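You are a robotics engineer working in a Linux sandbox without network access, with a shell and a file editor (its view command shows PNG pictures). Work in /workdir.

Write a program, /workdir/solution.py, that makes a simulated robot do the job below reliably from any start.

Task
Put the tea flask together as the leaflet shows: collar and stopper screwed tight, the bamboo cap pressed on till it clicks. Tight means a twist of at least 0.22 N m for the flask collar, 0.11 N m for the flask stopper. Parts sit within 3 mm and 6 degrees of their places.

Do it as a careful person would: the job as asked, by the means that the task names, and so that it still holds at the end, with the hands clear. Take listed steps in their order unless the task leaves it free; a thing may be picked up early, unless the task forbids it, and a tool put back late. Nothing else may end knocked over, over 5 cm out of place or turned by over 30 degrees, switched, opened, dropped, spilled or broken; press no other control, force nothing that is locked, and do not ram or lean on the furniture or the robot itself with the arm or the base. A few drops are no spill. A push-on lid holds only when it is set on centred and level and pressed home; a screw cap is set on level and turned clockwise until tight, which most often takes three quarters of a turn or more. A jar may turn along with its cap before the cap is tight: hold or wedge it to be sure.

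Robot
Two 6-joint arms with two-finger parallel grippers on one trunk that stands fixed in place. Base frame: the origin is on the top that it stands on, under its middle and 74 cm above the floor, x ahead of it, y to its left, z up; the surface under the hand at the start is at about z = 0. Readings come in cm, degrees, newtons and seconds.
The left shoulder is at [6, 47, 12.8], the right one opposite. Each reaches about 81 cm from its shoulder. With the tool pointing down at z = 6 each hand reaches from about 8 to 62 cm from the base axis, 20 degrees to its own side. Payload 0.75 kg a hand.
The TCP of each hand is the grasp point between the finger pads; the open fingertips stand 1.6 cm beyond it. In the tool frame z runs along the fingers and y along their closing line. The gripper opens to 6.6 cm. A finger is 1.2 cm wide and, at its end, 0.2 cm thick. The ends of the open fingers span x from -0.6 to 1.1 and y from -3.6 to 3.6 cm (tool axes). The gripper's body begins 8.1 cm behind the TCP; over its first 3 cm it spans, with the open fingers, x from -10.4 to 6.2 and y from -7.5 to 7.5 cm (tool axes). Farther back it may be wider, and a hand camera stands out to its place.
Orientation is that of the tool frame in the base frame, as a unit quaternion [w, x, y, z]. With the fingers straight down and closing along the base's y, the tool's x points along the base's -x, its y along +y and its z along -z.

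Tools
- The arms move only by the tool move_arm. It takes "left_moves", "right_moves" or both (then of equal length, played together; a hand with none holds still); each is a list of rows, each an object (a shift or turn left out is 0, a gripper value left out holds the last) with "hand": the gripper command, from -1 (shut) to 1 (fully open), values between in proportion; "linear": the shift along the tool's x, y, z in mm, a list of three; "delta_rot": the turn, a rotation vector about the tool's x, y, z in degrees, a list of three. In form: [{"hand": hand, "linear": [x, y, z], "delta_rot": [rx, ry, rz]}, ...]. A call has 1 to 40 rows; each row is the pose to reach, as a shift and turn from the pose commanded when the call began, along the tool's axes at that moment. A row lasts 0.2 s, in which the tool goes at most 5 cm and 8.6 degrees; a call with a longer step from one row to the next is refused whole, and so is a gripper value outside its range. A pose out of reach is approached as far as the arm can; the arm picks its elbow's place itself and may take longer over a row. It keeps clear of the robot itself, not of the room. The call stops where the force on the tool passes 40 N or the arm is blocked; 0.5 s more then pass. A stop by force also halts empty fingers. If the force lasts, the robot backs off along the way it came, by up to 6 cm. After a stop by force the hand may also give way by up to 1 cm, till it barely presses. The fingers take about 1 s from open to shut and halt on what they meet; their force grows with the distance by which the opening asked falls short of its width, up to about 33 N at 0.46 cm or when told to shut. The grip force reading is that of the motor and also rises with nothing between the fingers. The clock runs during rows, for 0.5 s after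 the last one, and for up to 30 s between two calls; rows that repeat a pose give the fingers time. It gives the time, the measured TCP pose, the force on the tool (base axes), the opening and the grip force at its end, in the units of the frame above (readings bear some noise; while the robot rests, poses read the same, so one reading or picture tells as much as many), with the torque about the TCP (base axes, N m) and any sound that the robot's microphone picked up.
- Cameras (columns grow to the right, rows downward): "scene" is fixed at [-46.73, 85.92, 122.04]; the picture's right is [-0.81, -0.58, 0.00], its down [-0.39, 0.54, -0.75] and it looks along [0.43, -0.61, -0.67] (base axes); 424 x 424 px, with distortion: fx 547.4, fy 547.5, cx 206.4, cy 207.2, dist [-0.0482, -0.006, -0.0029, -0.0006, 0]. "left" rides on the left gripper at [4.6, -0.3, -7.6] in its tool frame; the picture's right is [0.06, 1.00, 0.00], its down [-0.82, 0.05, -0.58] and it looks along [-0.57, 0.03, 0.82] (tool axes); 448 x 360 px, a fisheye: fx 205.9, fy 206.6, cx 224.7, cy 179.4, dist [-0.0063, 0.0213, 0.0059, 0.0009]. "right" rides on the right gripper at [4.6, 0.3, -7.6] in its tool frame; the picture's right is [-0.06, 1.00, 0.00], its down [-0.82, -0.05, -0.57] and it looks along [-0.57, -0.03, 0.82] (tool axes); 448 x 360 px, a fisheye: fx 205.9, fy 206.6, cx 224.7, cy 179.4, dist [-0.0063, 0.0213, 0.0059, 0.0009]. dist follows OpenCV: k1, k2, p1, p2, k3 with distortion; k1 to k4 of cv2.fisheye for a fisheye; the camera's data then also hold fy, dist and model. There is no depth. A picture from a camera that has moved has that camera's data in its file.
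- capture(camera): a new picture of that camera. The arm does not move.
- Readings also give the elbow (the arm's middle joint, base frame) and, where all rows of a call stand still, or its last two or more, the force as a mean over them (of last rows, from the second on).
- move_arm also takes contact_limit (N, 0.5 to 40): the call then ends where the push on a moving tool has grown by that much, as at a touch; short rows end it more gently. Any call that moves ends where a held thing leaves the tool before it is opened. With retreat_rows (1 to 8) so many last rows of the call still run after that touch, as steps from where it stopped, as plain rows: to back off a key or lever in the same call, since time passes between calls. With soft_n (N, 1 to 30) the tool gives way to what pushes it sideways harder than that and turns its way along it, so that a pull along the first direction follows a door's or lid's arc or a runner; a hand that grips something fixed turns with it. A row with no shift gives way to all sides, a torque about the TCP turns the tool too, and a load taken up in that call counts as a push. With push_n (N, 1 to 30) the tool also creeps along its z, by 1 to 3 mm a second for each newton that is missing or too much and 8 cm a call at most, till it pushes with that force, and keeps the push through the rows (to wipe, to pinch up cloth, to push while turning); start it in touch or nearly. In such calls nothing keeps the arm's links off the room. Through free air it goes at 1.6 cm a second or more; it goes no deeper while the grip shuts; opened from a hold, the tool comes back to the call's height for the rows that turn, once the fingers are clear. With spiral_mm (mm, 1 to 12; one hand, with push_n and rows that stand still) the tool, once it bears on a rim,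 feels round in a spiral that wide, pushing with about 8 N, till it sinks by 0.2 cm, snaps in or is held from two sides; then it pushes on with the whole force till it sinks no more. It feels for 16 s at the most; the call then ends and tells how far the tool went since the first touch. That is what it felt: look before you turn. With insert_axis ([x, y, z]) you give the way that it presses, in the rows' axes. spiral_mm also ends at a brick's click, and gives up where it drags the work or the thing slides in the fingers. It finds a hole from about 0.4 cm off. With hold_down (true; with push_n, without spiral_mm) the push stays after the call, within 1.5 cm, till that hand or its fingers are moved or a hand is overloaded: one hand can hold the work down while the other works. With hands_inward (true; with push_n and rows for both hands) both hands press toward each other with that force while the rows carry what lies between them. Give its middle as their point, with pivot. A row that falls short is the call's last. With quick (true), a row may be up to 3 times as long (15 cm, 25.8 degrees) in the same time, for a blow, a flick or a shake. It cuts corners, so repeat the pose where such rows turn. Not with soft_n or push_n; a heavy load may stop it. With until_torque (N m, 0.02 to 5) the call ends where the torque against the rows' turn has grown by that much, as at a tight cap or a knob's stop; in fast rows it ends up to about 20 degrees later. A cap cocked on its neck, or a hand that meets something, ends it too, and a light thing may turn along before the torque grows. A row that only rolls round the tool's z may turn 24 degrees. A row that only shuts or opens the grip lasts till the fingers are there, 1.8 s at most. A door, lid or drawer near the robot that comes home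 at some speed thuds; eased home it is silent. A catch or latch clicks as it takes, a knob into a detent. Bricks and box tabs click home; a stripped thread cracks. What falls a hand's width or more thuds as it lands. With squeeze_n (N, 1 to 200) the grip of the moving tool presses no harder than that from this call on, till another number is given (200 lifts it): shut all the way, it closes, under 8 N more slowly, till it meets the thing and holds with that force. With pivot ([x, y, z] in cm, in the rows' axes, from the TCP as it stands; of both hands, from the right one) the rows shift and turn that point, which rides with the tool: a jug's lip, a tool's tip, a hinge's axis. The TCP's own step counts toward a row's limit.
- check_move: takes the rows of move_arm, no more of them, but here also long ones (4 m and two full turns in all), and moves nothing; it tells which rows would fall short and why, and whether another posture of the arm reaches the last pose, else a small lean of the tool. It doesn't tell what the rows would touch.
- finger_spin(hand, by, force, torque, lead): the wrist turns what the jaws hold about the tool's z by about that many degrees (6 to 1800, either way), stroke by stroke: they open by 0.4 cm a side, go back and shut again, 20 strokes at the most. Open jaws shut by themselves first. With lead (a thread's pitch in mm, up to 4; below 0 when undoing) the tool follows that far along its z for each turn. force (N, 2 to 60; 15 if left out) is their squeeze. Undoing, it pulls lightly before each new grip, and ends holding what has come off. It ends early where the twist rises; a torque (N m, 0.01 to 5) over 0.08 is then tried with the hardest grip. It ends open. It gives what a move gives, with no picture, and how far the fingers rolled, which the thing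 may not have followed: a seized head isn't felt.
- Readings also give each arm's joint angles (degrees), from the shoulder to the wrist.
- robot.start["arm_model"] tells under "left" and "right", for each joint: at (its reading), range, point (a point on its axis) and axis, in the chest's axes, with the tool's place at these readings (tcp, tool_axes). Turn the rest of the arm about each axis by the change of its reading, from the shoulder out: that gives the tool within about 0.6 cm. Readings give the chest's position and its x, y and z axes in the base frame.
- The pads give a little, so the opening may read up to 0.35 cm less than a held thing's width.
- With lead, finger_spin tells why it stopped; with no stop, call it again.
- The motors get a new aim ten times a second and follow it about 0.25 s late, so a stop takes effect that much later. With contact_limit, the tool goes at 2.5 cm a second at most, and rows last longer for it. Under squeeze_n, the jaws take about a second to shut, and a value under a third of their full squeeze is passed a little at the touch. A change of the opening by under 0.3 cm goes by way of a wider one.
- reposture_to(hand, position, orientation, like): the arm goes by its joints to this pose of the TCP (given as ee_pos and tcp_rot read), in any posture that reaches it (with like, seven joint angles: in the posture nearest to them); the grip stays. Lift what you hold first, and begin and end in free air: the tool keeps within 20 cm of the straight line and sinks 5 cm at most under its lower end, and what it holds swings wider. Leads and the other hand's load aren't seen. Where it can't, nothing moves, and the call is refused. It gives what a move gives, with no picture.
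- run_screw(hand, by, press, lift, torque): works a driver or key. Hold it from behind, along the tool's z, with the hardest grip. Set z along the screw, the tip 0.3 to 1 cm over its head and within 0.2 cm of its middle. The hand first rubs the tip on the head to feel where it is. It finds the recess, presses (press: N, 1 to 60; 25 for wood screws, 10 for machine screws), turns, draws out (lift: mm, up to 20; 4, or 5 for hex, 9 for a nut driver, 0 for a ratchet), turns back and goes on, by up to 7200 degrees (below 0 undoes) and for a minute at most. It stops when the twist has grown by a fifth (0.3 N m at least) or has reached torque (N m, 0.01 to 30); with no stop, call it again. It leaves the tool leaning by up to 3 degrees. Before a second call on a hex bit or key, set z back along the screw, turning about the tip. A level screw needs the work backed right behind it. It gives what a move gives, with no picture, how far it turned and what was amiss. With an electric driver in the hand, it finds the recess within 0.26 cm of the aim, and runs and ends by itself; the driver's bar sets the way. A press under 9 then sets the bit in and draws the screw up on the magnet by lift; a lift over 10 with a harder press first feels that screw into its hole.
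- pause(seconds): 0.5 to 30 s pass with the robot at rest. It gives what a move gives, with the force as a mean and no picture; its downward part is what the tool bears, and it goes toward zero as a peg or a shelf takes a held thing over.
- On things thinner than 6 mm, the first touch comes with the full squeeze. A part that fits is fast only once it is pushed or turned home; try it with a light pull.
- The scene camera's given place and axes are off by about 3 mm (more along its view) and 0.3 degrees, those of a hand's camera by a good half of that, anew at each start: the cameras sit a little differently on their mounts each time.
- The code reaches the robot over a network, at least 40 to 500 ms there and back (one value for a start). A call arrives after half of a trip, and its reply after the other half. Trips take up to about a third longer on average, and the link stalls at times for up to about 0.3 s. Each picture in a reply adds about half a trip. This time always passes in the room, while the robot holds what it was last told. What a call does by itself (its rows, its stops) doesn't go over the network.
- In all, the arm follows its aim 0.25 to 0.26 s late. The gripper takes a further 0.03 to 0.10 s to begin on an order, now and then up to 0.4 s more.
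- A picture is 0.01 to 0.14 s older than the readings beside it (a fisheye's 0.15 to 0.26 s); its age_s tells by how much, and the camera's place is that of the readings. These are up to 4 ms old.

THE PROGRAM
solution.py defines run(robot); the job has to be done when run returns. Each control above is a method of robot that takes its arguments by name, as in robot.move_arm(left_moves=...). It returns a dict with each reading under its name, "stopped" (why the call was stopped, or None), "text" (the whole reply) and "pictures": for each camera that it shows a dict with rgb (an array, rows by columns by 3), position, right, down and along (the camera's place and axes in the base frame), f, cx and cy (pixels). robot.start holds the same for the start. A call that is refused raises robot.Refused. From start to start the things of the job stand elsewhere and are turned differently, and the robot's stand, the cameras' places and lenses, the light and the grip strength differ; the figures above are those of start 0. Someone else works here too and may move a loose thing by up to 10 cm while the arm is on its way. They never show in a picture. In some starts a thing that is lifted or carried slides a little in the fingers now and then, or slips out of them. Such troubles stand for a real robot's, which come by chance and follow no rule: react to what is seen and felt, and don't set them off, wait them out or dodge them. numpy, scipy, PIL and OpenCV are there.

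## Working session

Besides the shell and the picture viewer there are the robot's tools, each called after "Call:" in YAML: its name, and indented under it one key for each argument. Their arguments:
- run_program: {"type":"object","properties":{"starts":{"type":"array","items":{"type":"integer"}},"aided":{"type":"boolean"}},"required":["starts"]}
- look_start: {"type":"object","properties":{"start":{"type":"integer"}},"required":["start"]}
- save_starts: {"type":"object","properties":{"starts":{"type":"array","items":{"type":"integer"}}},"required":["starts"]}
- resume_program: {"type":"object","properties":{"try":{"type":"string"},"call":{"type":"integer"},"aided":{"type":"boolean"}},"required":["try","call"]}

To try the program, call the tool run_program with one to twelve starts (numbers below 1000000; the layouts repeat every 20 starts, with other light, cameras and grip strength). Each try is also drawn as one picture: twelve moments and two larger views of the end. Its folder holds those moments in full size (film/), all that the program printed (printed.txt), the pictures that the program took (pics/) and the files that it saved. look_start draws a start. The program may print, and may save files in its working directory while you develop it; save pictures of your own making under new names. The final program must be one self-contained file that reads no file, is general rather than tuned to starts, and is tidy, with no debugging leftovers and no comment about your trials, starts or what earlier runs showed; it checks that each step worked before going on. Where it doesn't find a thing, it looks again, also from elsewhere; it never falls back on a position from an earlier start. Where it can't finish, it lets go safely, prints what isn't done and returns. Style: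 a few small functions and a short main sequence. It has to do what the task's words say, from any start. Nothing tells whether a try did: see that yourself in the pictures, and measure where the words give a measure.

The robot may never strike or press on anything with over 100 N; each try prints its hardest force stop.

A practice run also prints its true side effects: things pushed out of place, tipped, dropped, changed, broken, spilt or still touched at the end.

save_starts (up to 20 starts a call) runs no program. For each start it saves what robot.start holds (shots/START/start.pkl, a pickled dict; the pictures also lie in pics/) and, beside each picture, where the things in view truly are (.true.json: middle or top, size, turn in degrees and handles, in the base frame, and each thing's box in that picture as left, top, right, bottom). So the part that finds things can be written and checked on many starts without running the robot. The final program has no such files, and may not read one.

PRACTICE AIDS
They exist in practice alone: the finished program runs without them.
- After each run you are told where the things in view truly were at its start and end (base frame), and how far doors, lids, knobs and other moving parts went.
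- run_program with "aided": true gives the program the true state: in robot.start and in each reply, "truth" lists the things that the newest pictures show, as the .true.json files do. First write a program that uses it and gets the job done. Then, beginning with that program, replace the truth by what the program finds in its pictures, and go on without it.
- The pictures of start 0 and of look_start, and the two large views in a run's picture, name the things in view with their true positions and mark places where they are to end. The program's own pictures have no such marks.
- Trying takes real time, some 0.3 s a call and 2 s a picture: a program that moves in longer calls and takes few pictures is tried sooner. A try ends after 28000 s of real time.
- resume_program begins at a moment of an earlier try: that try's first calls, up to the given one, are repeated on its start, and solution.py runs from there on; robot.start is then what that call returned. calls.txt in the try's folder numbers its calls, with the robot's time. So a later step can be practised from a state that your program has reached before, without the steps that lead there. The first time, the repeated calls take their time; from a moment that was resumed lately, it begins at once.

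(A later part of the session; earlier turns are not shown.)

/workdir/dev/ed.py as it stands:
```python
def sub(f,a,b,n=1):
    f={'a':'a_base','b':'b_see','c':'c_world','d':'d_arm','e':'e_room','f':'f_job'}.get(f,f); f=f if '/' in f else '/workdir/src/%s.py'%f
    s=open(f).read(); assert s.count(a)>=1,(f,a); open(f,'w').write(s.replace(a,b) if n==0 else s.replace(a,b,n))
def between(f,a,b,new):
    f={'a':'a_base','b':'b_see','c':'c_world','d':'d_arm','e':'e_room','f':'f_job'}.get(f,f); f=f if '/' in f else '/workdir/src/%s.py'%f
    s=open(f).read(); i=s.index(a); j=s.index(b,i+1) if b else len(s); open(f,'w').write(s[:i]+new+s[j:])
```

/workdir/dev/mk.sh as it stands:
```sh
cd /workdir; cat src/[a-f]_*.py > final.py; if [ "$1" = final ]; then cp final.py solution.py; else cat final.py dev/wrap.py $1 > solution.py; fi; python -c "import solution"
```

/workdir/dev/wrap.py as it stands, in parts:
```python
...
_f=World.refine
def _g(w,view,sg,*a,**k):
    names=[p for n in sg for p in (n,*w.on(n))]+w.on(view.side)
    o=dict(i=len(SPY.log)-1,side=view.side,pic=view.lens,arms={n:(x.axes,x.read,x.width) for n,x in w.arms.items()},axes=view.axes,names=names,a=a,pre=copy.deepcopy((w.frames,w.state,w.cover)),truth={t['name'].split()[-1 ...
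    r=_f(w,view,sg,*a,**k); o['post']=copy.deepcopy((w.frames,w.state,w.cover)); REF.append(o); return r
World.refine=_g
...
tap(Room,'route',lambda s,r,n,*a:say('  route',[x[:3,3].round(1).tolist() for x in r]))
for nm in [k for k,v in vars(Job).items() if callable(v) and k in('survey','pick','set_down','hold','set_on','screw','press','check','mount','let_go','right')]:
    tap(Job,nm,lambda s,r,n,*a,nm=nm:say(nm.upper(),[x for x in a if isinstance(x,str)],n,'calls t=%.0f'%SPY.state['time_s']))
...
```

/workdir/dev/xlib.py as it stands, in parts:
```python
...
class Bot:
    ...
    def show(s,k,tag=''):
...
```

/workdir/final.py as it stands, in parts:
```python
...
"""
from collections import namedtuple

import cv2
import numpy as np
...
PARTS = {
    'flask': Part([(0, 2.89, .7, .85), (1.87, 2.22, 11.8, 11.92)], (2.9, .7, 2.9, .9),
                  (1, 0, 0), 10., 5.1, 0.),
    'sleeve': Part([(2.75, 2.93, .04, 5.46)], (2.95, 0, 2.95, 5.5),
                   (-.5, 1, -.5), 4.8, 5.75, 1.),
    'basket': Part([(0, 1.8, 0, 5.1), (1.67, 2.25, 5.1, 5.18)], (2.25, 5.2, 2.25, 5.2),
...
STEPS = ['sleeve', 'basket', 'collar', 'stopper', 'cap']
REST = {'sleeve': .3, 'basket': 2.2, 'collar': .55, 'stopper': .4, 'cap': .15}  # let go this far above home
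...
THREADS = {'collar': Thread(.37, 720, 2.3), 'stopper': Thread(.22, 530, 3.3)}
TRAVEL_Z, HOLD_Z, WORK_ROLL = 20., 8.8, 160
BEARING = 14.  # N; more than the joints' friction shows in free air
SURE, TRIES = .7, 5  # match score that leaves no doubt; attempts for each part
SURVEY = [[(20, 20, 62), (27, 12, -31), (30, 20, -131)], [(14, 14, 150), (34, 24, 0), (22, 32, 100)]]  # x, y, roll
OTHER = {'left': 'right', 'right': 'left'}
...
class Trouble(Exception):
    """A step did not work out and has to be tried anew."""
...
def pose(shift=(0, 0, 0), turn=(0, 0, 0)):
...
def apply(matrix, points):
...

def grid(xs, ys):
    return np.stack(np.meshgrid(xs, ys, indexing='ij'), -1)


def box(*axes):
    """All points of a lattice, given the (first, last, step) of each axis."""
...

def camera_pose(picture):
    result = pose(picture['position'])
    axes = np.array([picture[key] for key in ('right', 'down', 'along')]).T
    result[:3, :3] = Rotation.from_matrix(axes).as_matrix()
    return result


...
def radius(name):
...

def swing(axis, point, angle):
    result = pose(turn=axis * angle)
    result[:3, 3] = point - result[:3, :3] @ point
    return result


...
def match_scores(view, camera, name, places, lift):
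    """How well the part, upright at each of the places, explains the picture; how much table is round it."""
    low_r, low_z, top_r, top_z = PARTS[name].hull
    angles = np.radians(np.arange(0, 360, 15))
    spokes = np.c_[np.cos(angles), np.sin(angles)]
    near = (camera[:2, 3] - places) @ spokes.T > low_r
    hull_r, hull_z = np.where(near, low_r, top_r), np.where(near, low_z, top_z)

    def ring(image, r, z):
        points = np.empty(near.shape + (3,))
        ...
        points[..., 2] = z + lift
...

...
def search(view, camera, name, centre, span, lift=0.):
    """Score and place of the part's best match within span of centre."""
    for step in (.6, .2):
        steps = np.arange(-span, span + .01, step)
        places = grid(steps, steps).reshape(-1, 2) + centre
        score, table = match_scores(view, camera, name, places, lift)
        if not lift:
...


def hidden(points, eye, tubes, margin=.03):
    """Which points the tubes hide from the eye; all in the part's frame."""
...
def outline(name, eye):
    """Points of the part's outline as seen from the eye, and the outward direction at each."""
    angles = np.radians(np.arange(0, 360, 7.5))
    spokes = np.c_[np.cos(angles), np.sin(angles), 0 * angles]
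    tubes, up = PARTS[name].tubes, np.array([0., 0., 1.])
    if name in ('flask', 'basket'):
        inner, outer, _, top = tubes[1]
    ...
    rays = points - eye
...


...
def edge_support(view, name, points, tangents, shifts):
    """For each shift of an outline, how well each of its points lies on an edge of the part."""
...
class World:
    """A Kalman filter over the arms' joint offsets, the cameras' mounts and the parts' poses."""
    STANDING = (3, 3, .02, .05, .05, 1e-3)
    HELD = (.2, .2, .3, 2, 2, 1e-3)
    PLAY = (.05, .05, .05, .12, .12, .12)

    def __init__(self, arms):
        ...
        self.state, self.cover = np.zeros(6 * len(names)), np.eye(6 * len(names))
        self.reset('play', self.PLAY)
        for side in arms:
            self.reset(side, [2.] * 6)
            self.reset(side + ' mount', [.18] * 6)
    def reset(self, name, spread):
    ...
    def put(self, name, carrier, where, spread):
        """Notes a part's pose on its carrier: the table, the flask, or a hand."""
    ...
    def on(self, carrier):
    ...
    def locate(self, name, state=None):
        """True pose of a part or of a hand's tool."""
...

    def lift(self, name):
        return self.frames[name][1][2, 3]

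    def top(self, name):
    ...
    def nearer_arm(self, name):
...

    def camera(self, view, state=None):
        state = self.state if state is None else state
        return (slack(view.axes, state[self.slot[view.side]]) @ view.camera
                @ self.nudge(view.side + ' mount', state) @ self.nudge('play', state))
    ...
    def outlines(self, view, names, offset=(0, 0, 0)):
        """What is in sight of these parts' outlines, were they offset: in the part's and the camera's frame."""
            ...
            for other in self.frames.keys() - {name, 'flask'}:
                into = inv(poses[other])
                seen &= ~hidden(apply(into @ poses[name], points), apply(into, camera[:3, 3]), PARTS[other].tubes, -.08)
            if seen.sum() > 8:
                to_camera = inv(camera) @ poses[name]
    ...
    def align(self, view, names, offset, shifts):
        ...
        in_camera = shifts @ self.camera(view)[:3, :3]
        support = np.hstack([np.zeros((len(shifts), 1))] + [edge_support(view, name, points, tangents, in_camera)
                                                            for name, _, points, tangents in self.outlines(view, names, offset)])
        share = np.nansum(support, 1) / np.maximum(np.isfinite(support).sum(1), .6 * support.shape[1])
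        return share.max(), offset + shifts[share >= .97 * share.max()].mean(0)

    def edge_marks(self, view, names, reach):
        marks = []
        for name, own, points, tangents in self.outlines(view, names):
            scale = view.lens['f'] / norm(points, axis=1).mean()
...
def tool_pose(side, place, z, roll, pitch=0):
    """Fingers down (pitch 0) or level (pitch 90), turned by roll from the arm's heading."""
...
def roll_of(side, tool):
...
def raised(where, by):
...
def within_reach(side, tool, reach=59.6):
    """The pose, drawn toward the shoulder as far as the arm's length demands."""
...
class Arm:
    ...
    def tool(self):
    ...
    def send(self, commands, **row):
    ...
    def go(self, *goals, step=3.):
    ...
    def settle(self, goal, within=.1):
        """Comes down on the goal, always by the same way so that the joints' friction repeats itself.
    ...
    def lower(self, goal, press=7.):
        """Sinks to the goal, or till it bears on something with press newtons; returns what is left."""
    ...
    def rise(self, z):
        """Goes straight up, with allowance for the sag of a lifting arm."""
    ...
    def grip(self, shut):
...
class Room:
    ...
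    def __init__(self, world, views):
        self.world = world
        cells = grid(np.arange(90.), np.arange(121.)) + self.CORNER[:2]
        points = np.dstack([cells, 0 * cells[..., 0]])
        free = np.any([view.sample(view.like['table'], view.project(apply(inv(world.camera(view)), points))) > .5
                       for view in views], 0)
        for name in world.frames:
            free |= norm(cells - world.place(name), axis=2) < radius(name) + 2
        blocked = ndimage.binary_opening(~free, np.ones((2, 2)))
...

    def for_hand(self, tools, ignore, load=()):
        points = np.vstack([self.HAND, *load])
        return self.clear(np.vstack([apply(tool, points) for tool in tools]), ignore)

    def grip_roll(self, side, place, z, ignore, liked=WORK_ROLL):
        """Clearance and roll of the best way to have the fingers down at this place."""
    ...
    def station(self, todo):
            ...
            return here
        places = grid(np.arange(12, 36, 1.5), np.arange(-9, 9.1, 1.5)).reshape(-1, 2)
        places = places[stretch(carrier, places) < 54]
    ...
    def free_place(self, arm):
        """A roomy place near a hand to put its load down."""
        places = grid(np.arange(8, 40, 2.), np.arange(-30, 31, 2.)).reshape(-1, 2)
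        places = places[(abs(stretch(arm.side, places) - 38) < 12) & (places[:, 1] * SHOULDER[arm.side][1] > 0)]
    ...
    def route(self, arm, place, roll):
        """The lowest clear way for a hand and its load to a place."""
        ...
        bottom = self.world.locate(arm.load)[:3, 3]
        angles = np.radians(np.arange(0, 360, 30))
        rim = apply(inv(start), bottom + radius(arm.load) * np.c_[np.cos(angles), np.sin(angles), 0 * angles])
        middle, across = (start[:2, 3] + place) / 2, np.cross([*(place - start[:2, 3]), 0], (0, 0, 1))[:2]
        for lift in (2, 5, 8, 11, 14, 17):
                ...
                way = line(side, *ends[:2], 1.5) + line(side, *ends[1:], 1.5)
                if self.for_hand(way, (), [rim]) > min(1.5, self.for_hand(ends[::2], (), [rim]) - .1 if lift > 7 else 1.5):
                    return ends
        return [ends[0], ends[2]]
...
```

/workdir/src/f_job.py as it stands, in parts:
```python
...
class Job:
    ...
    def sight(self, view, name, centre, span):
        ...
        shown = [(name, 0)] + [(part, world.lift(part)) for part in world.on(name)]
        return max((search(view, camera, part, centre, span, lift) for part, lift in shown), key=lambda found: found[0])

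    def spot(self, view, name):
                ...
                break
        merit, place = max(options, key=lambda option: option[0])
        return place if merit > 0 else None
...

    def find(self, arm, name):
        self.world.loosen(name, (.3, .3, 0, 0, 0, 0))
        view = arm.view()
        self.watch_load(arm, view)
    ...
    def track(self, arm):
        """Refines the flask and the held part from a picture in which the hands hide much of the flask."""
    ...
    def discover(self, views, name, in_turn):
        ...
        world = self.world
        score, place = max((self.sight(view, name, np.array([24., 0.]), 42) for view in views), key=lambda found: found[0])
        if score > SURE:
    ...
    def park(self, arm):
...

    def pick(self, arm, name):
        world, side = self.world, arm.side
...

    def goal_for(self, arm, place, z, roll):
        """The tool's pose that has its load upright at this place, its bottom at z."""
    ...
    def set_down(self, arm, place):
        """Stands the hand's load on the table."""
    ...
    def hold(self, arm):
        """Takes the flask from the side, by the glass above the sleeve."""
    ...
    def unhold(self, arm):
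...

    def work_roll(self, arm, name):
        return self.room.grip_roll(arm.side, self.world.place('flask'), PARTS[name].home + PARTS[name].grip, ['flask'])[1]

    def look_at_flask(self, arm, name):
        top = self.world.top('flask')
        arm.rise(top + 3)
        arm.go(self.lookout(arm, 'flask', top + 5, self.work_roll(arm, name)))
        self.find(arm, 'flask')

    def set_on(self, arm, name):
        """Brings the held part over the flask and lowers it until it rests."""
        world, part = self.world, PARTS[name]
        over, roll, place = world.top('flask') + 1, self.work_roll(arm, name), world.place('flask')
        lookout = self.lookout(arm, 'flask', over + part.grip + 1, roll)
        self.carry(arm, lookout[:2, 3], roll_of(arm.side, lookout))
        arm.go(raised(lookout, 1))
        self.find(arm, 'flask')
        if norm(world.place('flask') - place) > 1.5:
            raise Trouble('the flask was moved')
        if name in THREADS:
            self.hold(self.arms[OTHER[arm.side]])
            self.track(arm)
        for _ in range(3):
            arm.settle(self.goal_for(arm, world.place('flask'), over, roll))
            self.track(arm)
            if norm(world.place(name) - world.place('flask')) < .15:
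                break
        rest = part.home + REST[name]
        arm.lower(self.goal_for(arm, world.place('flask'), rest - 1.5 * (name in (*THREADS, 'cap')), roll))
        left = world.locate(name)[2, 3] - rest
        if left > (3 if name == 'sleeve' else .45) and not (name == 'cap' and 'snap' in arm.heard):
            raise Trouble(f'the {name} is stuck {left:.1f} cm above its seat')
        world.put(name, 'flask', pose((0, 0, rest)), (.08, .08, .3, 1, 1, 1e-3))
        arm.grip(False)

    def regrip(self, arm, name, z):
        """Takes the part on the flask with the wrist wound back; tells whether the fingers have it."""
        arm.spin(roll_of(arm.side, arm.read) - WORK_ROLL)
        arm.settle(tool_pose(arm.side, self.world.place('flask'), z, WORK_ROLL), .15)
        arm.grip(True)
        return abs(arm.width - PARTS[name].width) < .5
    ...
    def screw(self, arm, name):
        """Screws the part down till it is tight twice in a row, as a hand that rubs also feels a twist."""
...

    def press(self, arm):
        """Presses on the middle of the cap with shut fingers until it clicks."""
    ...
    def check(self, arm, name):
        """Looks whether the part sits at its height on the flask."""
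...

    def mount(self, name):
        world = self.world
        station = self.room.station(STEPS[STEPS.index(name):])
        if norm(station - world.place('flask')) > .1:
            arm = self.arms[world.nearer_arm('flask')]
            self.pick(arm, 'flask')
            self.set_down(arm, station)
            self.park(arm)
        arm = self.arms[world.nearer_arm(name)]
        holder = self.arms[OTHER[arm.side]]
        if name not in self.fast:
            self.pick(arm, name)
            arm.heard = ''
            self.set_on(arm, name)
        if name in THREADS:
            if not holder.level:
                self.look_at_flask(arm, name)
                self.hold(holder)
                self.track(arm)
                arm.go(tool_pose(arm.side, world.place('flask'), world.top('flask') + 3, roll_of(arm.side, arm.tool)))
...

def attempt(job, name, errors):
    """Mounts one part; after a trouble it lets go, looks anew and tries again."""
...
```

```bash
cd /workdir; cp -r src src_bak1; cd dev; python - <<'E'
from ed import *
# ---- base
between('a','def grid(xs','def camera_pose','''def lattice(*axes):
    """All points of a lattice, given the (first, last, step) of each axis."""
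    ticks = [np.arange(first, last + 1e-6, step) for first, last, step in axes]
    return np.stack(np.meshgrid(*ticks, indexing='ij'), -1).reshape(-1, len(axes))


def circle(step):
    """Points of the level unit circle, step degrees apart."""
    angles = np.radians(np.arange(0, 360, step))
    return np.c_[np.cos(angles), np.sin(angles), 0 * angles]


''')
sub('a','''def swing(axis, point, angle):
''','''def swing(axis, point, angle):
    """The turn about an axis that runs through a point."""
''')
sub('a','SURE, TRIES = .7, 5','SURE, TRIES = .7, 7')
sub('a','''TRAVEL_Z, HOLD_Z, WORK_ROLL = 20., 8.8, 160
''','''TRAVEL_Z, HOLD_Z = 20., 8.8  # heights of an empty hand on its way, and of the hand that holds the flask
WORK_ROLL = 160  # how far the wrist rolls to either side
''')
# ---- see
sub('b','''    angles = np.radians(np.arange(0, 360, 15))
    spokes = np.c_[np.cos(angles), np.sin(angles)]
''','''    spokes = circle(15)[:, :2]
''')
sub('b','''        steps = np.arange(-span, span + .01, step)
        places = grid(steps, steps).reshape(-1, 2) + centre
''','''        places = centre + lattice((-span, span, step), (-span, span, step))
''')
sub('b','''    angles = np.radians(np.arange(0, 360, 7.5))
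    spokes = np.c_[np.cos(angles), np.sin(angles), 0 * angles]
    tubes, up = PARTS[name].tubes, np.array([0., 0., 1.])
''','''    tubes, spokes, up = PARTS[name].tubes, circle(7.5), np.array([0., 0., 1.])
''')
sub('b','''"""Points of the part's outline as seen from the eye, and the outward direction at each."""''','''"""Points of the part's outline as seen from the eye, and the outline's direction at each."""''')
# ---- world
sub('c','''        self.reset('play', self.PLAY)
        return {mark[0]: len(mark[1]) for mark in marks}
''','''        self.reset('play', self.PLAY)
''')
sub('c','''        support = np.hstack([np.zeros((len(shifts), 1))] + [edge_support(view, name, points, tangents, in_camera)
                                                            for name, _, points, tangents in self.outlines(view, names, offset)])
''','''        supports = [edge_support(view, name, points, tangents, in_camera)
                    for name, _, points, tangents in self.outlines(view, names, offset)]
        support = np.hstack([np.zeros((len(shifts), 1)), *supports])
''')
sub('c','''                into = inv(poses[other])
                seen &= ~hidden(apply(into @ poses[name], points), apply(into, camera[:3, 3]), PARTS[other].tubes, -.08)
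''','''                into, tubes = inv(poses[other]), PARTS[other].tubes
                seen &= ~hidden(apply(into @ poses[name], points), apply(into, camera[:3, 3]), tubes, -.08)
''')
sub('c','''    def edge_marks(self, view, names, reach):
''','''    def edge_marks(self, view, names, reach):
        """Pairs the parts' outlines with the edges that lie within reach of them."""
''')
sub('c','''    def lift(self, name):
''','''    def lift(self, name):
        """Height of a part's bottom over that of its carrier."""
''')
sub('c','''    def camera(self, view, state=None):
''','''    def camera(self, view, state=None):
        """True pose of the camera that took this picture."""
''')
sub('c','''    STANDING = (3, 3, .02, .05, .05, 1e-3)
    HELD = (.2, .2, .3, 2, 2, 1e-3)
    PLAY = (.05, .05, .05, .12, .12, .12)
''','''    STANDING = (3, 3, .02, .05, .05, 1e-3)  # spreads along and about x, y and z
    HELD = (.2, .2, .3, 2, 2, 1e-3)
    PLAY = (.05, .05, .05, .12, .12, .12)  # of the camera, from picture to picture
''')
# ---- room
sub('e','''        cells = grid(np.arange(90.), np.arange(121.)) + self.CORNER[:2]
        points = np.dstack([cells, 0 * cells[..., 0]])
''','''        points = self.CORNER + lattice((0, 89, 1), (0, 120, 1), (0, 0, 1)).reshape(90, 121, 3)
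''')
sub('e','norm(cells - world.place(name), axis=2)','norm(points[..., :2] - world.place(name), axis=2)')
sub('e','places = grid(np.arange(12, 36, 1.5), np.arange(-9, 9.1, 1.5)).reshape(-1, 2)','places = lattice((12, 35, 1.5), (-9, 9, 1.5))')
sub('e','places = grid(np.arange(8, 40, 2.), np.arange(-30, 31, 2.)).reshape(-1, 2)','places = lattice((8, 38, 2), (-30, 30, 2))')
sub('e','''        angles = np.radians(np.arange(0, 360, 30))
        rim = apply(inv(start), bottom + radius(arm.load) * np.c_[np.cos(angles), np.sin(angles), 0 * angles])
''','''        rim = apply(inv(start), bottom + radius(arm.load) * circle(30))
''')
sub('e','''                if self.for_hand(way, (), [rim]) > min(1.5, self.for_hand(ends[::2], (), [rim]) - .1 if lift > 7 else 1.5):
''','''                need = min(1.5, self.for_hand(ends[::2], (), [rim]) - .1) if lift > 7 else 1.5
                if self.for_hand(way, (), [rim]) > need:
''')
sub('e','''    def for_hand(self, tools, ignore, load=()):
''','''    def for_hand(self, tools, ignore, load=()):
        """Least clearance of a hand, and of the points of its load, over these poses."""
''')
# ---- job
sub('f','box((','lattice((',0)
sub('f','''        return max((search(view, camera, part, centre, span, lift) for part, lift in shown), key=lambda found: found[0])
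''','''        return max((search(view, camera, part, centre, span, lift) for part, lift in shown), key=itemgetter(0))
''')
sub('f','max(options, key=lambda option: option[0])','max(options, key=itemgetter(0))')
sub('e','max(options, key=lambda option: option[0])','max(options, key=itemgetter(0))')
sub('f','''for view in views), key=lambda found: found[0])''','''for view in views), key=itemgetter(0))''')
sub('a','''from collections import namedtuple
''','''from collections import namedtuple
from operator import itemgetter
''')
sub('f','''    def find(self, arm, name):
''','''    def find(self, arm, name):
        """Takes a picture in which this standing thing has to show."""
''')
between('f','    def pick(self','    def goal_for(','''    def hover(self, arm, name, z):
        """Centres the open hand over a standing thing that is to be gripped at z; returns the hand's roll."""
        world, side, top = self.world, arm.side, self.world.top(name)
        arm.rise(TRAVEL_Z)
        roll = self.room.grip_roll(side, world.place(name), z, [name])[1]
        arm.go(within_reach(side, tool_pose(side, world.place(name), TRAVEL_Z + 1, roll) @ pose((-2, 0, 0)), 58.5))
        self.find(arm, name)
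        roll = self.room.grip_roll(side, world.place(name), z, [name], roll)[1]
        for _ in range(3):
            place = world.place(name)
            if norm(place - arm.tool[:2, 3]) > 1:
                arm.go(within_reach(side, tool_pose(side, place, max(arm.tool[2, 3], top + 3), roll), 58.5))
            arm.settle(tool_pose(side, place, top + 2.5, roll), .12)
            self.find(arm, name)
            if norm(world.place(name) - place) > 1.5:
                raise Trouble(f'the {name} was moved')
            if norm(world.place(name) - arm.tool[:2, 3]) < .2:
                break
        return roll

    def pick(self, arm, name):
        """Grips a thing from above; the flask by its collar once that is on."""
        world = self.world
        handle = 'collar' if name == 'flask' and 'collar' in world.on('flask') else name
        whole = 'flask' if name in world.on('flask') else name
        z, top = world.lift(handle) + PARTS[handle].grip, world.top(whole)
        roll = self.hover(arm, whole, z)
        if arm.lower(tool_pose(arm.side, world.place(name), z, roll)) > .5:
            raise Trouble(f'the fingers were stopped short of the {name}')
        arm.grip(True)
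        if abs(arm.width - PARTS[handle].width) > .7:
            raise Trouble(f'the grip on the {name} is {arm.width:.1f} cm wide')
        held = inv(arm.tool) @ world.locate(name)
        held[1, 3] = 0
        arm.load = name
        world.put(name, arm.side, held, world.HELD)
        if whole != name:
            arm.rise(top + 1 + PARTS[name].grip)

    def carry(self, arm, place, roll):
        ends = self.room.route(arm, place, roll)
        arm.rise(ends[0][2, 3])
        arm.go(*(raised(end, .8) for end in ends[1:]))

''')
between('f','    def work_roll(self','    def regrip(','''    def work_roll(self, arm, name):
        """The hand's roll with the most room for working on this part at the flask."""
        z = PARTS[name].home + PARTS[name].grip
        return self.room.grip_roll(arm.side, self.world.place('flask'), z, ['flask'])[1]

    def look_at_flask(self, arm, name):
        top = self.world.top('flask')
        arm.rise(top + 3)
        arm.go(self.lookout(arm, 'flask', top + 5, self.work_roll(arm, name)))
        self.find(arm, 'flask')

    def make_room(self, name):
        """Moves the flask if the hands could not reach it, or would be cramped, in the steps from this one on."""
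        station = self.room.station(STEPS[STEPS.index(name):])
        if norm(station - self.world.place('flask')) > .1:
            arm = self.arms[self.world.nearer_arm('flask')]
            self.pick(arm, 'flask')
            self.set_down(arm, station)
            self.park(arm)

    def bring(self, arm, name, station):
        """Centres the held part over the flask, which is held if the part is to be screwed; returns the roll."""
        world = self.world
        over, roll = world.top('flask') + 1, self.work_roll(arm, name)
        lookout = self.lookout(arm, 'flask', over + PARTS[name].grip + 1, roll)
        self.carry(arm, lookout[:2, 3], roll_of(arm.side, lookout))
        arm.go(raised(lookout, 1))
        self.find(arm, 'flask')
        if norm(world.place('flask') - station) > 1.5:
            raise Trouble('the flask was moved')
        if name in THREADS:
            self.hold(self.arms[OTHER[arm.side]])
            self.track(arm)
        for allowed in (.15, .15, .5):
            arm.settle(self.goal_for(arm, world.place('flask'), over, roll))
            self.track(arm)
            if norm(world.place(name) - world.place('flask')) < allowed:
                return roll
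        raise Trouble(f'the {name} cannot be centred over the flask')

    def set_on(self, arm, name, roll):
        """Lowers the held part until it rests on the flask, and lets go of it."""
        world, rest = self.world, PARTS[name].home + REST[name]
        arm.heard = ''
        arm.lower(self.goal_for(arm, world.place('flask'), rest - 1.5 * (name in (*THREADS, 'cap')), roll))
        left = world.locate(name)[2, 3] - rest
        if left > (3 if name == 'sleeve' else .45) and not (name == 'cap' and 'snap' in arm.heard):
            raise Trouble(f'the {name} is stuck {left:.1f} cm above its seat')
        world.put(name, 'flask', pose((0, 0, rest)), (.08, .08, .3, 1, 1, 1e-3))
        arm.grip(False)

''')
between('f','    def press(self','    def press(self'[:8]+'check(','''    def tighten(self, arm, holder, name):
        """One hand holds the flask while the other screws the part tight."""
        world = self.world
        if not holder.level:
            self.look_at_flask(arm, name)
            self.hold(holder)
            self.track(arm)
            arm.go(tool_pose(arm.side, world.place('flask'), world.top('flask') + 3, roll_of(arm.side, arm.tool)))
        self.screw(arm, name)
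        arm.rise(world.top('flask') + 2.5)
        self.unhold(holder)

    def press(self, arm):
        """Presses on the middle of the cap with shut fingers until it clicks."""
        top, place, roll = self.world.top('flask'), self.world.place('flask'), self.work_roll(arm, 'cap')
        arm.rise(top + 2.5)
        arm.grip(True)
        arm.settle(tool_pose(arm.side, place, top + 2.3, roll), .12)
        arm.lower(tool_pose(arm.side, place, top - 1, roll))
        while 'snap' not in arm.heard and arm.push < 32 and arm.tool[2, 3] > top:
            arm.send([raised(arm.command, -.25)])
        arm.rise(top + 3)
        arm.grip(False)
        if 'snap' not in arm.heard:
            raise Trouble('the cap did not click')

''')
between('f','    def mount(self','def attempt(','''    def mount(self, name):
        """One step of the leaflet."""
        self.make_room(name)
        station, side = self.world.place('flask'), self.world.nearer_arm(name)
        arm, holder = self.arms[side], self.arms[OTHER[side]]
        if name not in self.fast:
            self.pick(arm, name)
            self.set_on(arm, name, self.bring(arm, name, station))
        if name in THREADS:
            self.tighten(arm, holder, name)
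        if name == 'cap' and 'snap' not in arm.heard:
            self.press(arm)
        self.check(arm, name)
        self.park(arm)
        if holder.level:
            self.park(holder)


''')
sub('/workdir/dev/wrap.py',"r=_f(w,view,sg,*a,**k); o[","_f(w,view,sg,*a,**k); r={m[0]:len(m[1]) for m in w.edge_marks(view,names,.12)}; o[")
sub('/workdir/dev/wrap.py',"'set_on','screw'","'set_on','bring','screw'")
E
sh mk.sh; awk 'length>120{print FILENAME": "FNR": "length}' ../src/*.py; python -m pyflakes ../final.py 2>&1 | head; grep -n "grid(\|box(" ../final.py; sed -n '/def check/,/def mount/p' ../src/f_job.py
```

```text
python3.13: No module named pyflakes
77:    return np.stack(np.meshgrid(*ticks, indexing='ij'), -1).reshape(-1, len(axes))
    def check(self, arm, name):
        """Looks whether the part sits at its height on the flask."""
        world, home = self.world, PARTS[name].home
        world.put(name, 'flask', pose((0, 0, home)), (.1, .1, .4, 1.5, 1.5, 1e-3))
        self.look_at_flask(arm, name)
        if abs(world.locate(name)[2, 3] - home) > .5:
            raise Trouble(f'the {name} sits {world.locate(name)[2, 3] - home:.1f} cm off its height')
        self.fast.add(name)

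    def mount(self, name):
```

```bash
cd /workdir && ls && wc -l src/*.py && cat src/a_base.py src/b_see.py
```

```text
dev
final.py
pics
runs
shots
solution.py
src
src_bak1
start0
  122 src/a_base.py
  168 src/b_see.py
  135 src/c_world.py
  164 src/d_arm.py
  111 src/e_room.py
  413 src/f_job.py
 1113 total
"""Puts the tea flask together: sleeve, basket, collar, stopper and cap, in the leaflet's order.

Lengths are in cm and angles in degrees; poses are 4 x 4 matrices in the base frame. The motors
misread the hands by some degrees, so every picture refines the arms' calibration together with
the parts' poses, and all goals are given as true poses.
"""
from collections import namedtuple
from operator import itemgetter

import cv2
import numpy as np
from numpy.linalg import inv, norm
from scipy import ndimage
from scipy.spatial.transform import Rotation

# tubes: (inner radius, outer radius, bottom, top); hull: radius and height of the lower and upper
# outline; contrast: RGB weights that make the part brighter than the table; grip: height of the
# TCP over the part's bottom; width: opening when gripped; home: its bottom's height on the flask.
Part = namedtuple('Part', 'tubes hull contrast grip width home')
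PARTS = {
    'flask': Part([(0, 2.89, .7, .85), (1.87, 2.22, 11.8, 11.92)], (2.9, .7, 2.9, .9),
                  (1, 0, 0), 10., 5.1, 0.),
    'sleeve': Part([(2.75, 2.93, .04, 5.46)], (2.95, 0, 2.95, 5.5),
                   (-.5, 1, -.5), 4.8, 5.75, 1.),
    'basket': Part([(0, 1.8, 0, 5.1), (1.67, 2.25, 5.1, 5.18)], (2.25, 5.2, 2.25, 5.2),
                   (1, 0, -.6), 5.2, 3.9, 6.8),
    'collar': Part([(0, 2.72, .16, 1.65), (0, 2.33, 1.65, 2.9)], (2.72, .2, 2.5, 2.4),
                   (-.33, -.33, -.33), 2.3, 5.35, 10.85),
    'stopper': Part([(0, 1.42, 0, 1.), (0, 1.69, 1., 2.25)], (1.6, .7, 1.69, 2.2),
                    (.6, -.5, -.5), 3., 3.2, 12.7),
    'cap': Part([(0, 2.74, .24, 3.29)], (2.74, .2, 2.74, 3.3),
                (1, 0, -1), 2.5, 5.4, 12.5),
}
STEPS = ['sleeve', 'basket', 'collar', 'stopper', 'cap']
REST = {'sleeve': .3, 'basket': 2.2, 'collar': .55, 'stopper': .4, 'cap': .15}  # let go this far above home
# twist: N m to be read at the wrist, its own friction included; turn: about how far the thread runs;
# grip: height of the TCP over the part's bottom, such that the fingertips clear what is below.
Thread = namedtuple('Thread', 'twist turn grip')
THREADS = {'collar': Thread(.37, 720, 2.3), 'stopper': Thread(.22, 530, 3.3)}
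TRAVEL_Z, HOLD_Z = 20., 8.8  # heights of an empty hand on its way, and of the hand that holds the flask
WORK_ROLL = 160  # how far the wrist rolls to either side
BEARING = 14.  # N; more than the joints' friction shows in free air
SURE, TRIES = .7, 7  # match score that leaves no doubt; attempts for each part
SURVEY = [[(20, 20, 62), (27, 12, -31), (30, 20, -131)], [(14, 14, 150), (34, 24, 0), (22, 32, 100)]]  # x, y, roll
OTHER = {'left': 'right', 'right': 'left'}
SHOULDER = {'left': np.array([6., 47., 12.8]), 'right': np.array([6., -47., 12.8])}


class Trouble(Exception):
    """A step did not work out and has to be tried anew."""


# ---------------------------------------------------------------- geometry

def pose(shift=(0, 0, 0), turn=(0, 0, 0)):
    result = np.eye(4)
    result[:3, :3] = cv2.Rodrigues(np.radians(np.array(turn, float)))[0]
    result[:3, 3] = shift
    return result


def turn_of(matrix):
    return np.degrees(Rotation.from_matrix(matrix[:3, :3]).as_rotvec())


def apply(matrix, points):
    return points @ matrix[:3, :3].T + matrix[:3, 3]


def ramp(value, zero, one):
    return np.clip((value - zero) / (one - zero), 0, 1)


def lattice(*axes):
    """All points of a lattice, given the (first, last, step) of each axis."""
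    ticks = [np.arange(first, last + 1e-6, step) for first, last, step in axes]
    return np.stack(np.meshgrid(*ticks, indexing='ij'), -1).reshape(-1, len(axes))


def circle(step):
    """Points of the level unit circle, step degrees apart."""
    angles = np.radians(np.arange(0, 360, step))
    return np.c_[np.cos(angles), np.sin(angles), 0 * angles]


def camera_pose(picture):
    result = pose(picture['position'])
    axes = np.array([picture[key] for key in ('right', 'down', 'along')]).T
    result[:3, :3] = Rotation.from_matrix(axes).as_matrix()
    return result


def height(name):
    return PARTS[name].tubes[-1][3]


def radius(name):
    return max(tube[1] for tube in PARTS[name].tubes)


def joint_axes(model, angles):
    """Direction of, and a point on, each joint's axis at these joint angles."""
    chain, axes = np.eye(4), []
    for axis, point, at, angle in zip(model['axis'], model['point'], model['at'], angles):
        if any(axis):
            axis, point = np.array(axis), np.array(point) + [0, 0, SHOULDER['left'][2]]
            axes.append((chain[:3, :3] @ axis, apply(chain, point)))
            chain = chain @ swing(axis, point, angle - at)
    return axes


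def swing(axis, point, angle):
    """The turn about an axis that runs through a point."""
    result = pose(turn=axis * angle)
    result[:3, 3] = point - result[:3, :3] @ point
    return result


def slack(axes, offsets):
    """What takes a hand from where it is read to where it is, given the joints' offsets."""
    return np.linalg.multi_dot([swing(*axis, offset) for axis, offset in zip(axes, offsets)])


# ---------------------------------------------------------------- pictures

class View:
    """A hand camera's picture, with the arm's readings and a likeness map for each colour."""

    def __init__(self, arm, picture):
        self.side, self.axes, self.lens = arm.side, arm.axes, picture
        self.camera = camera_pose(picture)
        self.rgb = cv2.GaussianBlur(picture['rgb'].astype(np.float32), (0, 0), .7)
        self.open = self.unmasked(inv(self.camera) @ arm.read, arm.width / 2)
        red, green, blue = np.moveaxis(np.log(self.rgb + 12), -1, 0)
        light, warm, lush = (red + green + blue) / 3, red - blue, green - (red + blue) / 2
        bluish = self.open & (light > 4.3) & (abs(lush) < .1)
        bluish &= warm <= np.percentile(warm[bluish], 50)
        light, warm, lush = (c - np.median(c[bluish]) for c in (light, warm, lush))
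        plain = ramp(abs(lush), .13, .08)
        self.light, self.warm = light, warm
        self.like = {
            'table': ramp(warm, .17, .1) * ramp(abs(lush), .07, .04) * ramp(light, -1., -.7),
            'flask': ramp(warm, .08, .16) * ramp(warm, .5, .4) * ramp(light, -.3, -.15) * plain,
            'sleeve': ramp(lush, .1, .2),
            'basket': ramp(warm, .06, .14) * ramp(warm, .55, .45) * ramp(light, -.4, -.2) * plain,
            'collar': ramp(light, -.2, -.4) * ramp(warm + .1 * ramp(light, -.7, -1.), .04, .1) * plain,
            'stopper': ramp(lush, -.1, -.2) * ramp(warm, .45, .7),
            'cap': ramp(warm, .3, .42) * ramp(light, -.6, -.35) * ramp(lush, -.06, -.02),
            'hollow': ramp(light, -.25, -.55),
        }

    def project(self, points):
        """Pixels of points that are given in the camera's frame."""
        lens, off_axis = self.lens, np.hypot(points[..., 0], points[..., 1]) + 1e-9
        angle = np.arctan2(off_axis, points[..., 2])
        bent = angle * np.polyval([*lens['dist'][3::-1], 1], angle * angle) / off_axis
        return points[..., :2] * bent[..., None] * (lens['f'], lens['fy']) + (lens['cx'], lens['cy'])

    def unmasked(self, tool, gap):
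        """The pixels that lie within the lens's circle and clear of the fingers."""
        mask = np.zeros(self.rgb.shape[:2], np.uint8)
        cv2.circle(mask, (int(self.lens['cx']), int(self.lens['cy'])), 222, 1, -1)
        for sign in (1, -1):
            finger = np.array([(-3, -.2, -6), (-1.6, -.2, -2), (-.6, -.2, 1.6), (1.3, -.2, 1.8),
                               (1.9, 1.5, -2), (2.6, 4, -5), (2.6, 9, -7), (-3, 9, -8)])
            finger = (finger + (0, gap, 0)) * (1, sign, 1)
            cv2.fillPoly(mask, [self.project(apply(tool, finger)).astype(np.int32)], 0)
        mask[:3] = mask[290:] = 0
        return mask > 0

    def sample(self, image, pixels):
        """The image's values at these pixels; NaN where the picture shows nothing."""
        pixels = pixels.astype(np.float32)
        image = np.where(self.open, image, np.nan).astype(np.float32)
        return cv2.remap(image, pixels[..., 0], pixels[..., 1], cv2.INTER_LINEAR, borderValue=np.nan)


def match_scores(view, camera, name, places, lift):
    """How well the part, upright at each of the places, explains the picture; how much table is round it."""
    low_r, low_z, top_r, top_z = PARTS[name].hull
    spokes = circle(15)[:, :2]
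    near = (camera[:2, 3] - places) @ spokes.T > low_r
    hull_r, hull_z = np.where(near, low_r, top_r), np.where(near, low_z, top_z)

    def ring(image, r, z):
        points = np.empty(near.shape + (3,))
        points[..., :2] = places[:, None] + np.asarray(r)[..., None] * spokes
        points[..., 2] = z + lift
        return view.sample(image, view.project(apply(inv(camera), points)))

    def mean(values):
        return np.nan_to_num(values, nan=.25).mean(1)

    like = view.like[name]
    inside, outside = ring(like, hull_r - .35, hull_z), ring(like, hull_r + .5, hull_z)
    score = mean(inside * (1 - outside))
    if name == 'flask':
        rim = ring(view.warm, 2.05, 11.9) - ring(view.warm, 3., 11.9)
        score = .6 * score * mean(ring(like, 1.2, top_z)) + .4 * mean(ramp(rim, .02, .08))
    elif name == 'basket':
        score = mean(inside * (1 - .6 * outside)) * mean(ring(view.like['hollow'], 1.1, top_z))
    elif name != 'sleeve':
        score *= mean(ring(like, top_r - .8, top_z))
    elif lift:
        facing = ring(like, low_r, .8) * ring(like, low_r, top_z - .6) * (1 - outside) * near
        score = np.nansum(facing * (1 - .5 * ring(like, low_r, top_z + 1)), 1) / np.maximum(near.sum(1), 6)
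    return score, mean(ring(view.like['table'], hull_r + 1., hull_z))


def search(view, camera, name, centre, span, lift=0.):
    """Score and place of the part's best match within span of centre."""
    for step in (.6, .2):
        places = centre + lattice((-span, span, step), (-span, span, step))
        score, table = match_scores(view, camera, name, places, lift)
        if not lift:
            score *= ramp(table, .1, .6)
        best = score > score.max() - .03
        best &= norm(places - places[score.argmax()], axis=1) < 1
        centre, span = places[best].mean(0), .8
    return score.max(), centre


def hidden(points, eye, tubes, margin=.03):
    """Which points the tubes hide from the eye; all in the part's frame."""
    rays = eye - points
    rise = np.where(abs(rays[:, 2]) < 1e-9, 1e-9, rays[:, 2])
    closest = -(points * rays)[:, :2].sum(1) / ((rays[:, :2] ** 2).sum(1) + 1e-12)
    result = np.zeros(len(points), bool)
    for inner, outer, bottom, top in tubes:
        ends = (np.array([[bottom + margin], [top - margin]]) - points[:, 2]) / rise
        enter, leave = np.clip(np.sort(ends, 0), 0, 1)
        at_enter, at_leave, least = (norm((points + t[:, None] * rays)[:, :2], axis=1)
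                                     for t in (enter, leave, np.clip(closest, enter, leave)))
        result |= (leave > enter) & (least < outer - margin) & (np.maximum(at_enter, at_leave) > inner + margin)
    return result


def outline(name, eye):
    """Points of the part's outline as seen from the eye, and the outline's direction at each."""
    tubes, spokes, up = PARTS[name].tubes, circle(7.5), np.array([0., 0., 1.])
    if name in ('flask', 'basket'):
        inner, outer, _, top = tubes[1]
        rings = [(outer, top, 1), (inner, top, -1)] + [(tubes[0][1], tubes[0][3], 1)] * (name == 'flask')
        return (np.vstack([r * spokes + z * up for r, z, _ in rings]),
                np.vstack([np.cross(up, spokes) * sign for _, _, sign in rings]) * np.sign(eye[2] - top))
    points, tangents = [], []
    for _, outer, bottom, top in tubes:
        points += [outer * spokes + z * up for z in (bottom, top)]
        tangents += [np.cross(up, spokes)] * 2
        if norm(eye[:2]) > outer:
            for sign in (1, -1):
                angle = np.arctan2(eye[1], eye[0]) + sign * np.arccos(outer / norm(eye[:2]))
                levels = np.arange(bottom + .3, top - .2, .4)[:, None]
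                points.append(outer * np.array([np.cos(angle), np.sin(angle), 0]) + levels * up)
                tangents.append(np.ones_like(levels) * up)
    points, tangents = np.vstack(points), np.vstack(tangents)
    rays = points - eye
    across = np.cross(rays, tangents)
    across *= .06 / (norm(across, axis=1, keepdims=True) + 1e-9)
    solid = [(0,) + tube[1:] for tube in tubes]
    one, other = (hidden(points + sign * across + 3 * rays, eye, solid, 0) for sign in (1, -1))
    return points[one != other], (tangents * np.where(one, -1, 1)[:, None])[one != other]


def normals_of(view, points, tangents):
    along = view.project(points + .01 * tangents) - view.project(points)
    return along[:, ::-1] * (-1, 1) / (norm(along, axis=1, keepdims=True) + 1e-12)


def edge_support(view, name, points, tangents, shifts):
    """For each shift of an outline, how well each of its points lies on an edge of the part."""
    pixels, normals = view.project(points + shifts[:, None]), normals_of(view, points, tangents)
    image = view.rgb @ np.float32(PARTS[name].contrast)
    return ramp(view.sample(image, pixels - 1.3 * normals) - view.sample(image, pixels + 1.3 * normals), 2, 12)


def find_edges(view, name, points, tangents, reach):
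    """Looks across the outline for the part's edge: its pixels, their normals, and which were found."""
    pixels, normals = view.project(points), normals_of(view, points, tangents)
    steps = np.arange(-reach - 1, reach + 1.01, .25)
    image = view.rgb @ np.float32(PARTS[name].contrast)
    values = view.sample(image, pixels[:, None] + steps[:, None] * normals[:, None])
    drop = np.nan_to_num(ndimage.gaussian_filter1d(values[:, :-4] - values[:, 4:], 1.5), nan=1e3)
    steps, middle = steps[3:-3], drop[:, 1:-1]
    peak = (middle > drop[:, :-2]) & (middle > drop[:, 2:]) & (middle > 3) & (middle < 500)
    best = np.argmax(peak * np.sqrt(abs(middle)) * np.exp(-.5 * (steps / reach) ** 2), 1)
    before, at, after = (drop[np.arange(len(best)), best + i] for i in range(3))
    offsets = steps[best] + .125 * np.clip((before - after) / (before - 2 * at + after - 1e-9), -1, 1)
    return pixels + offsets[:, None] * normals, normals, peak.any(1) & (drop.max(1) < 500)
```

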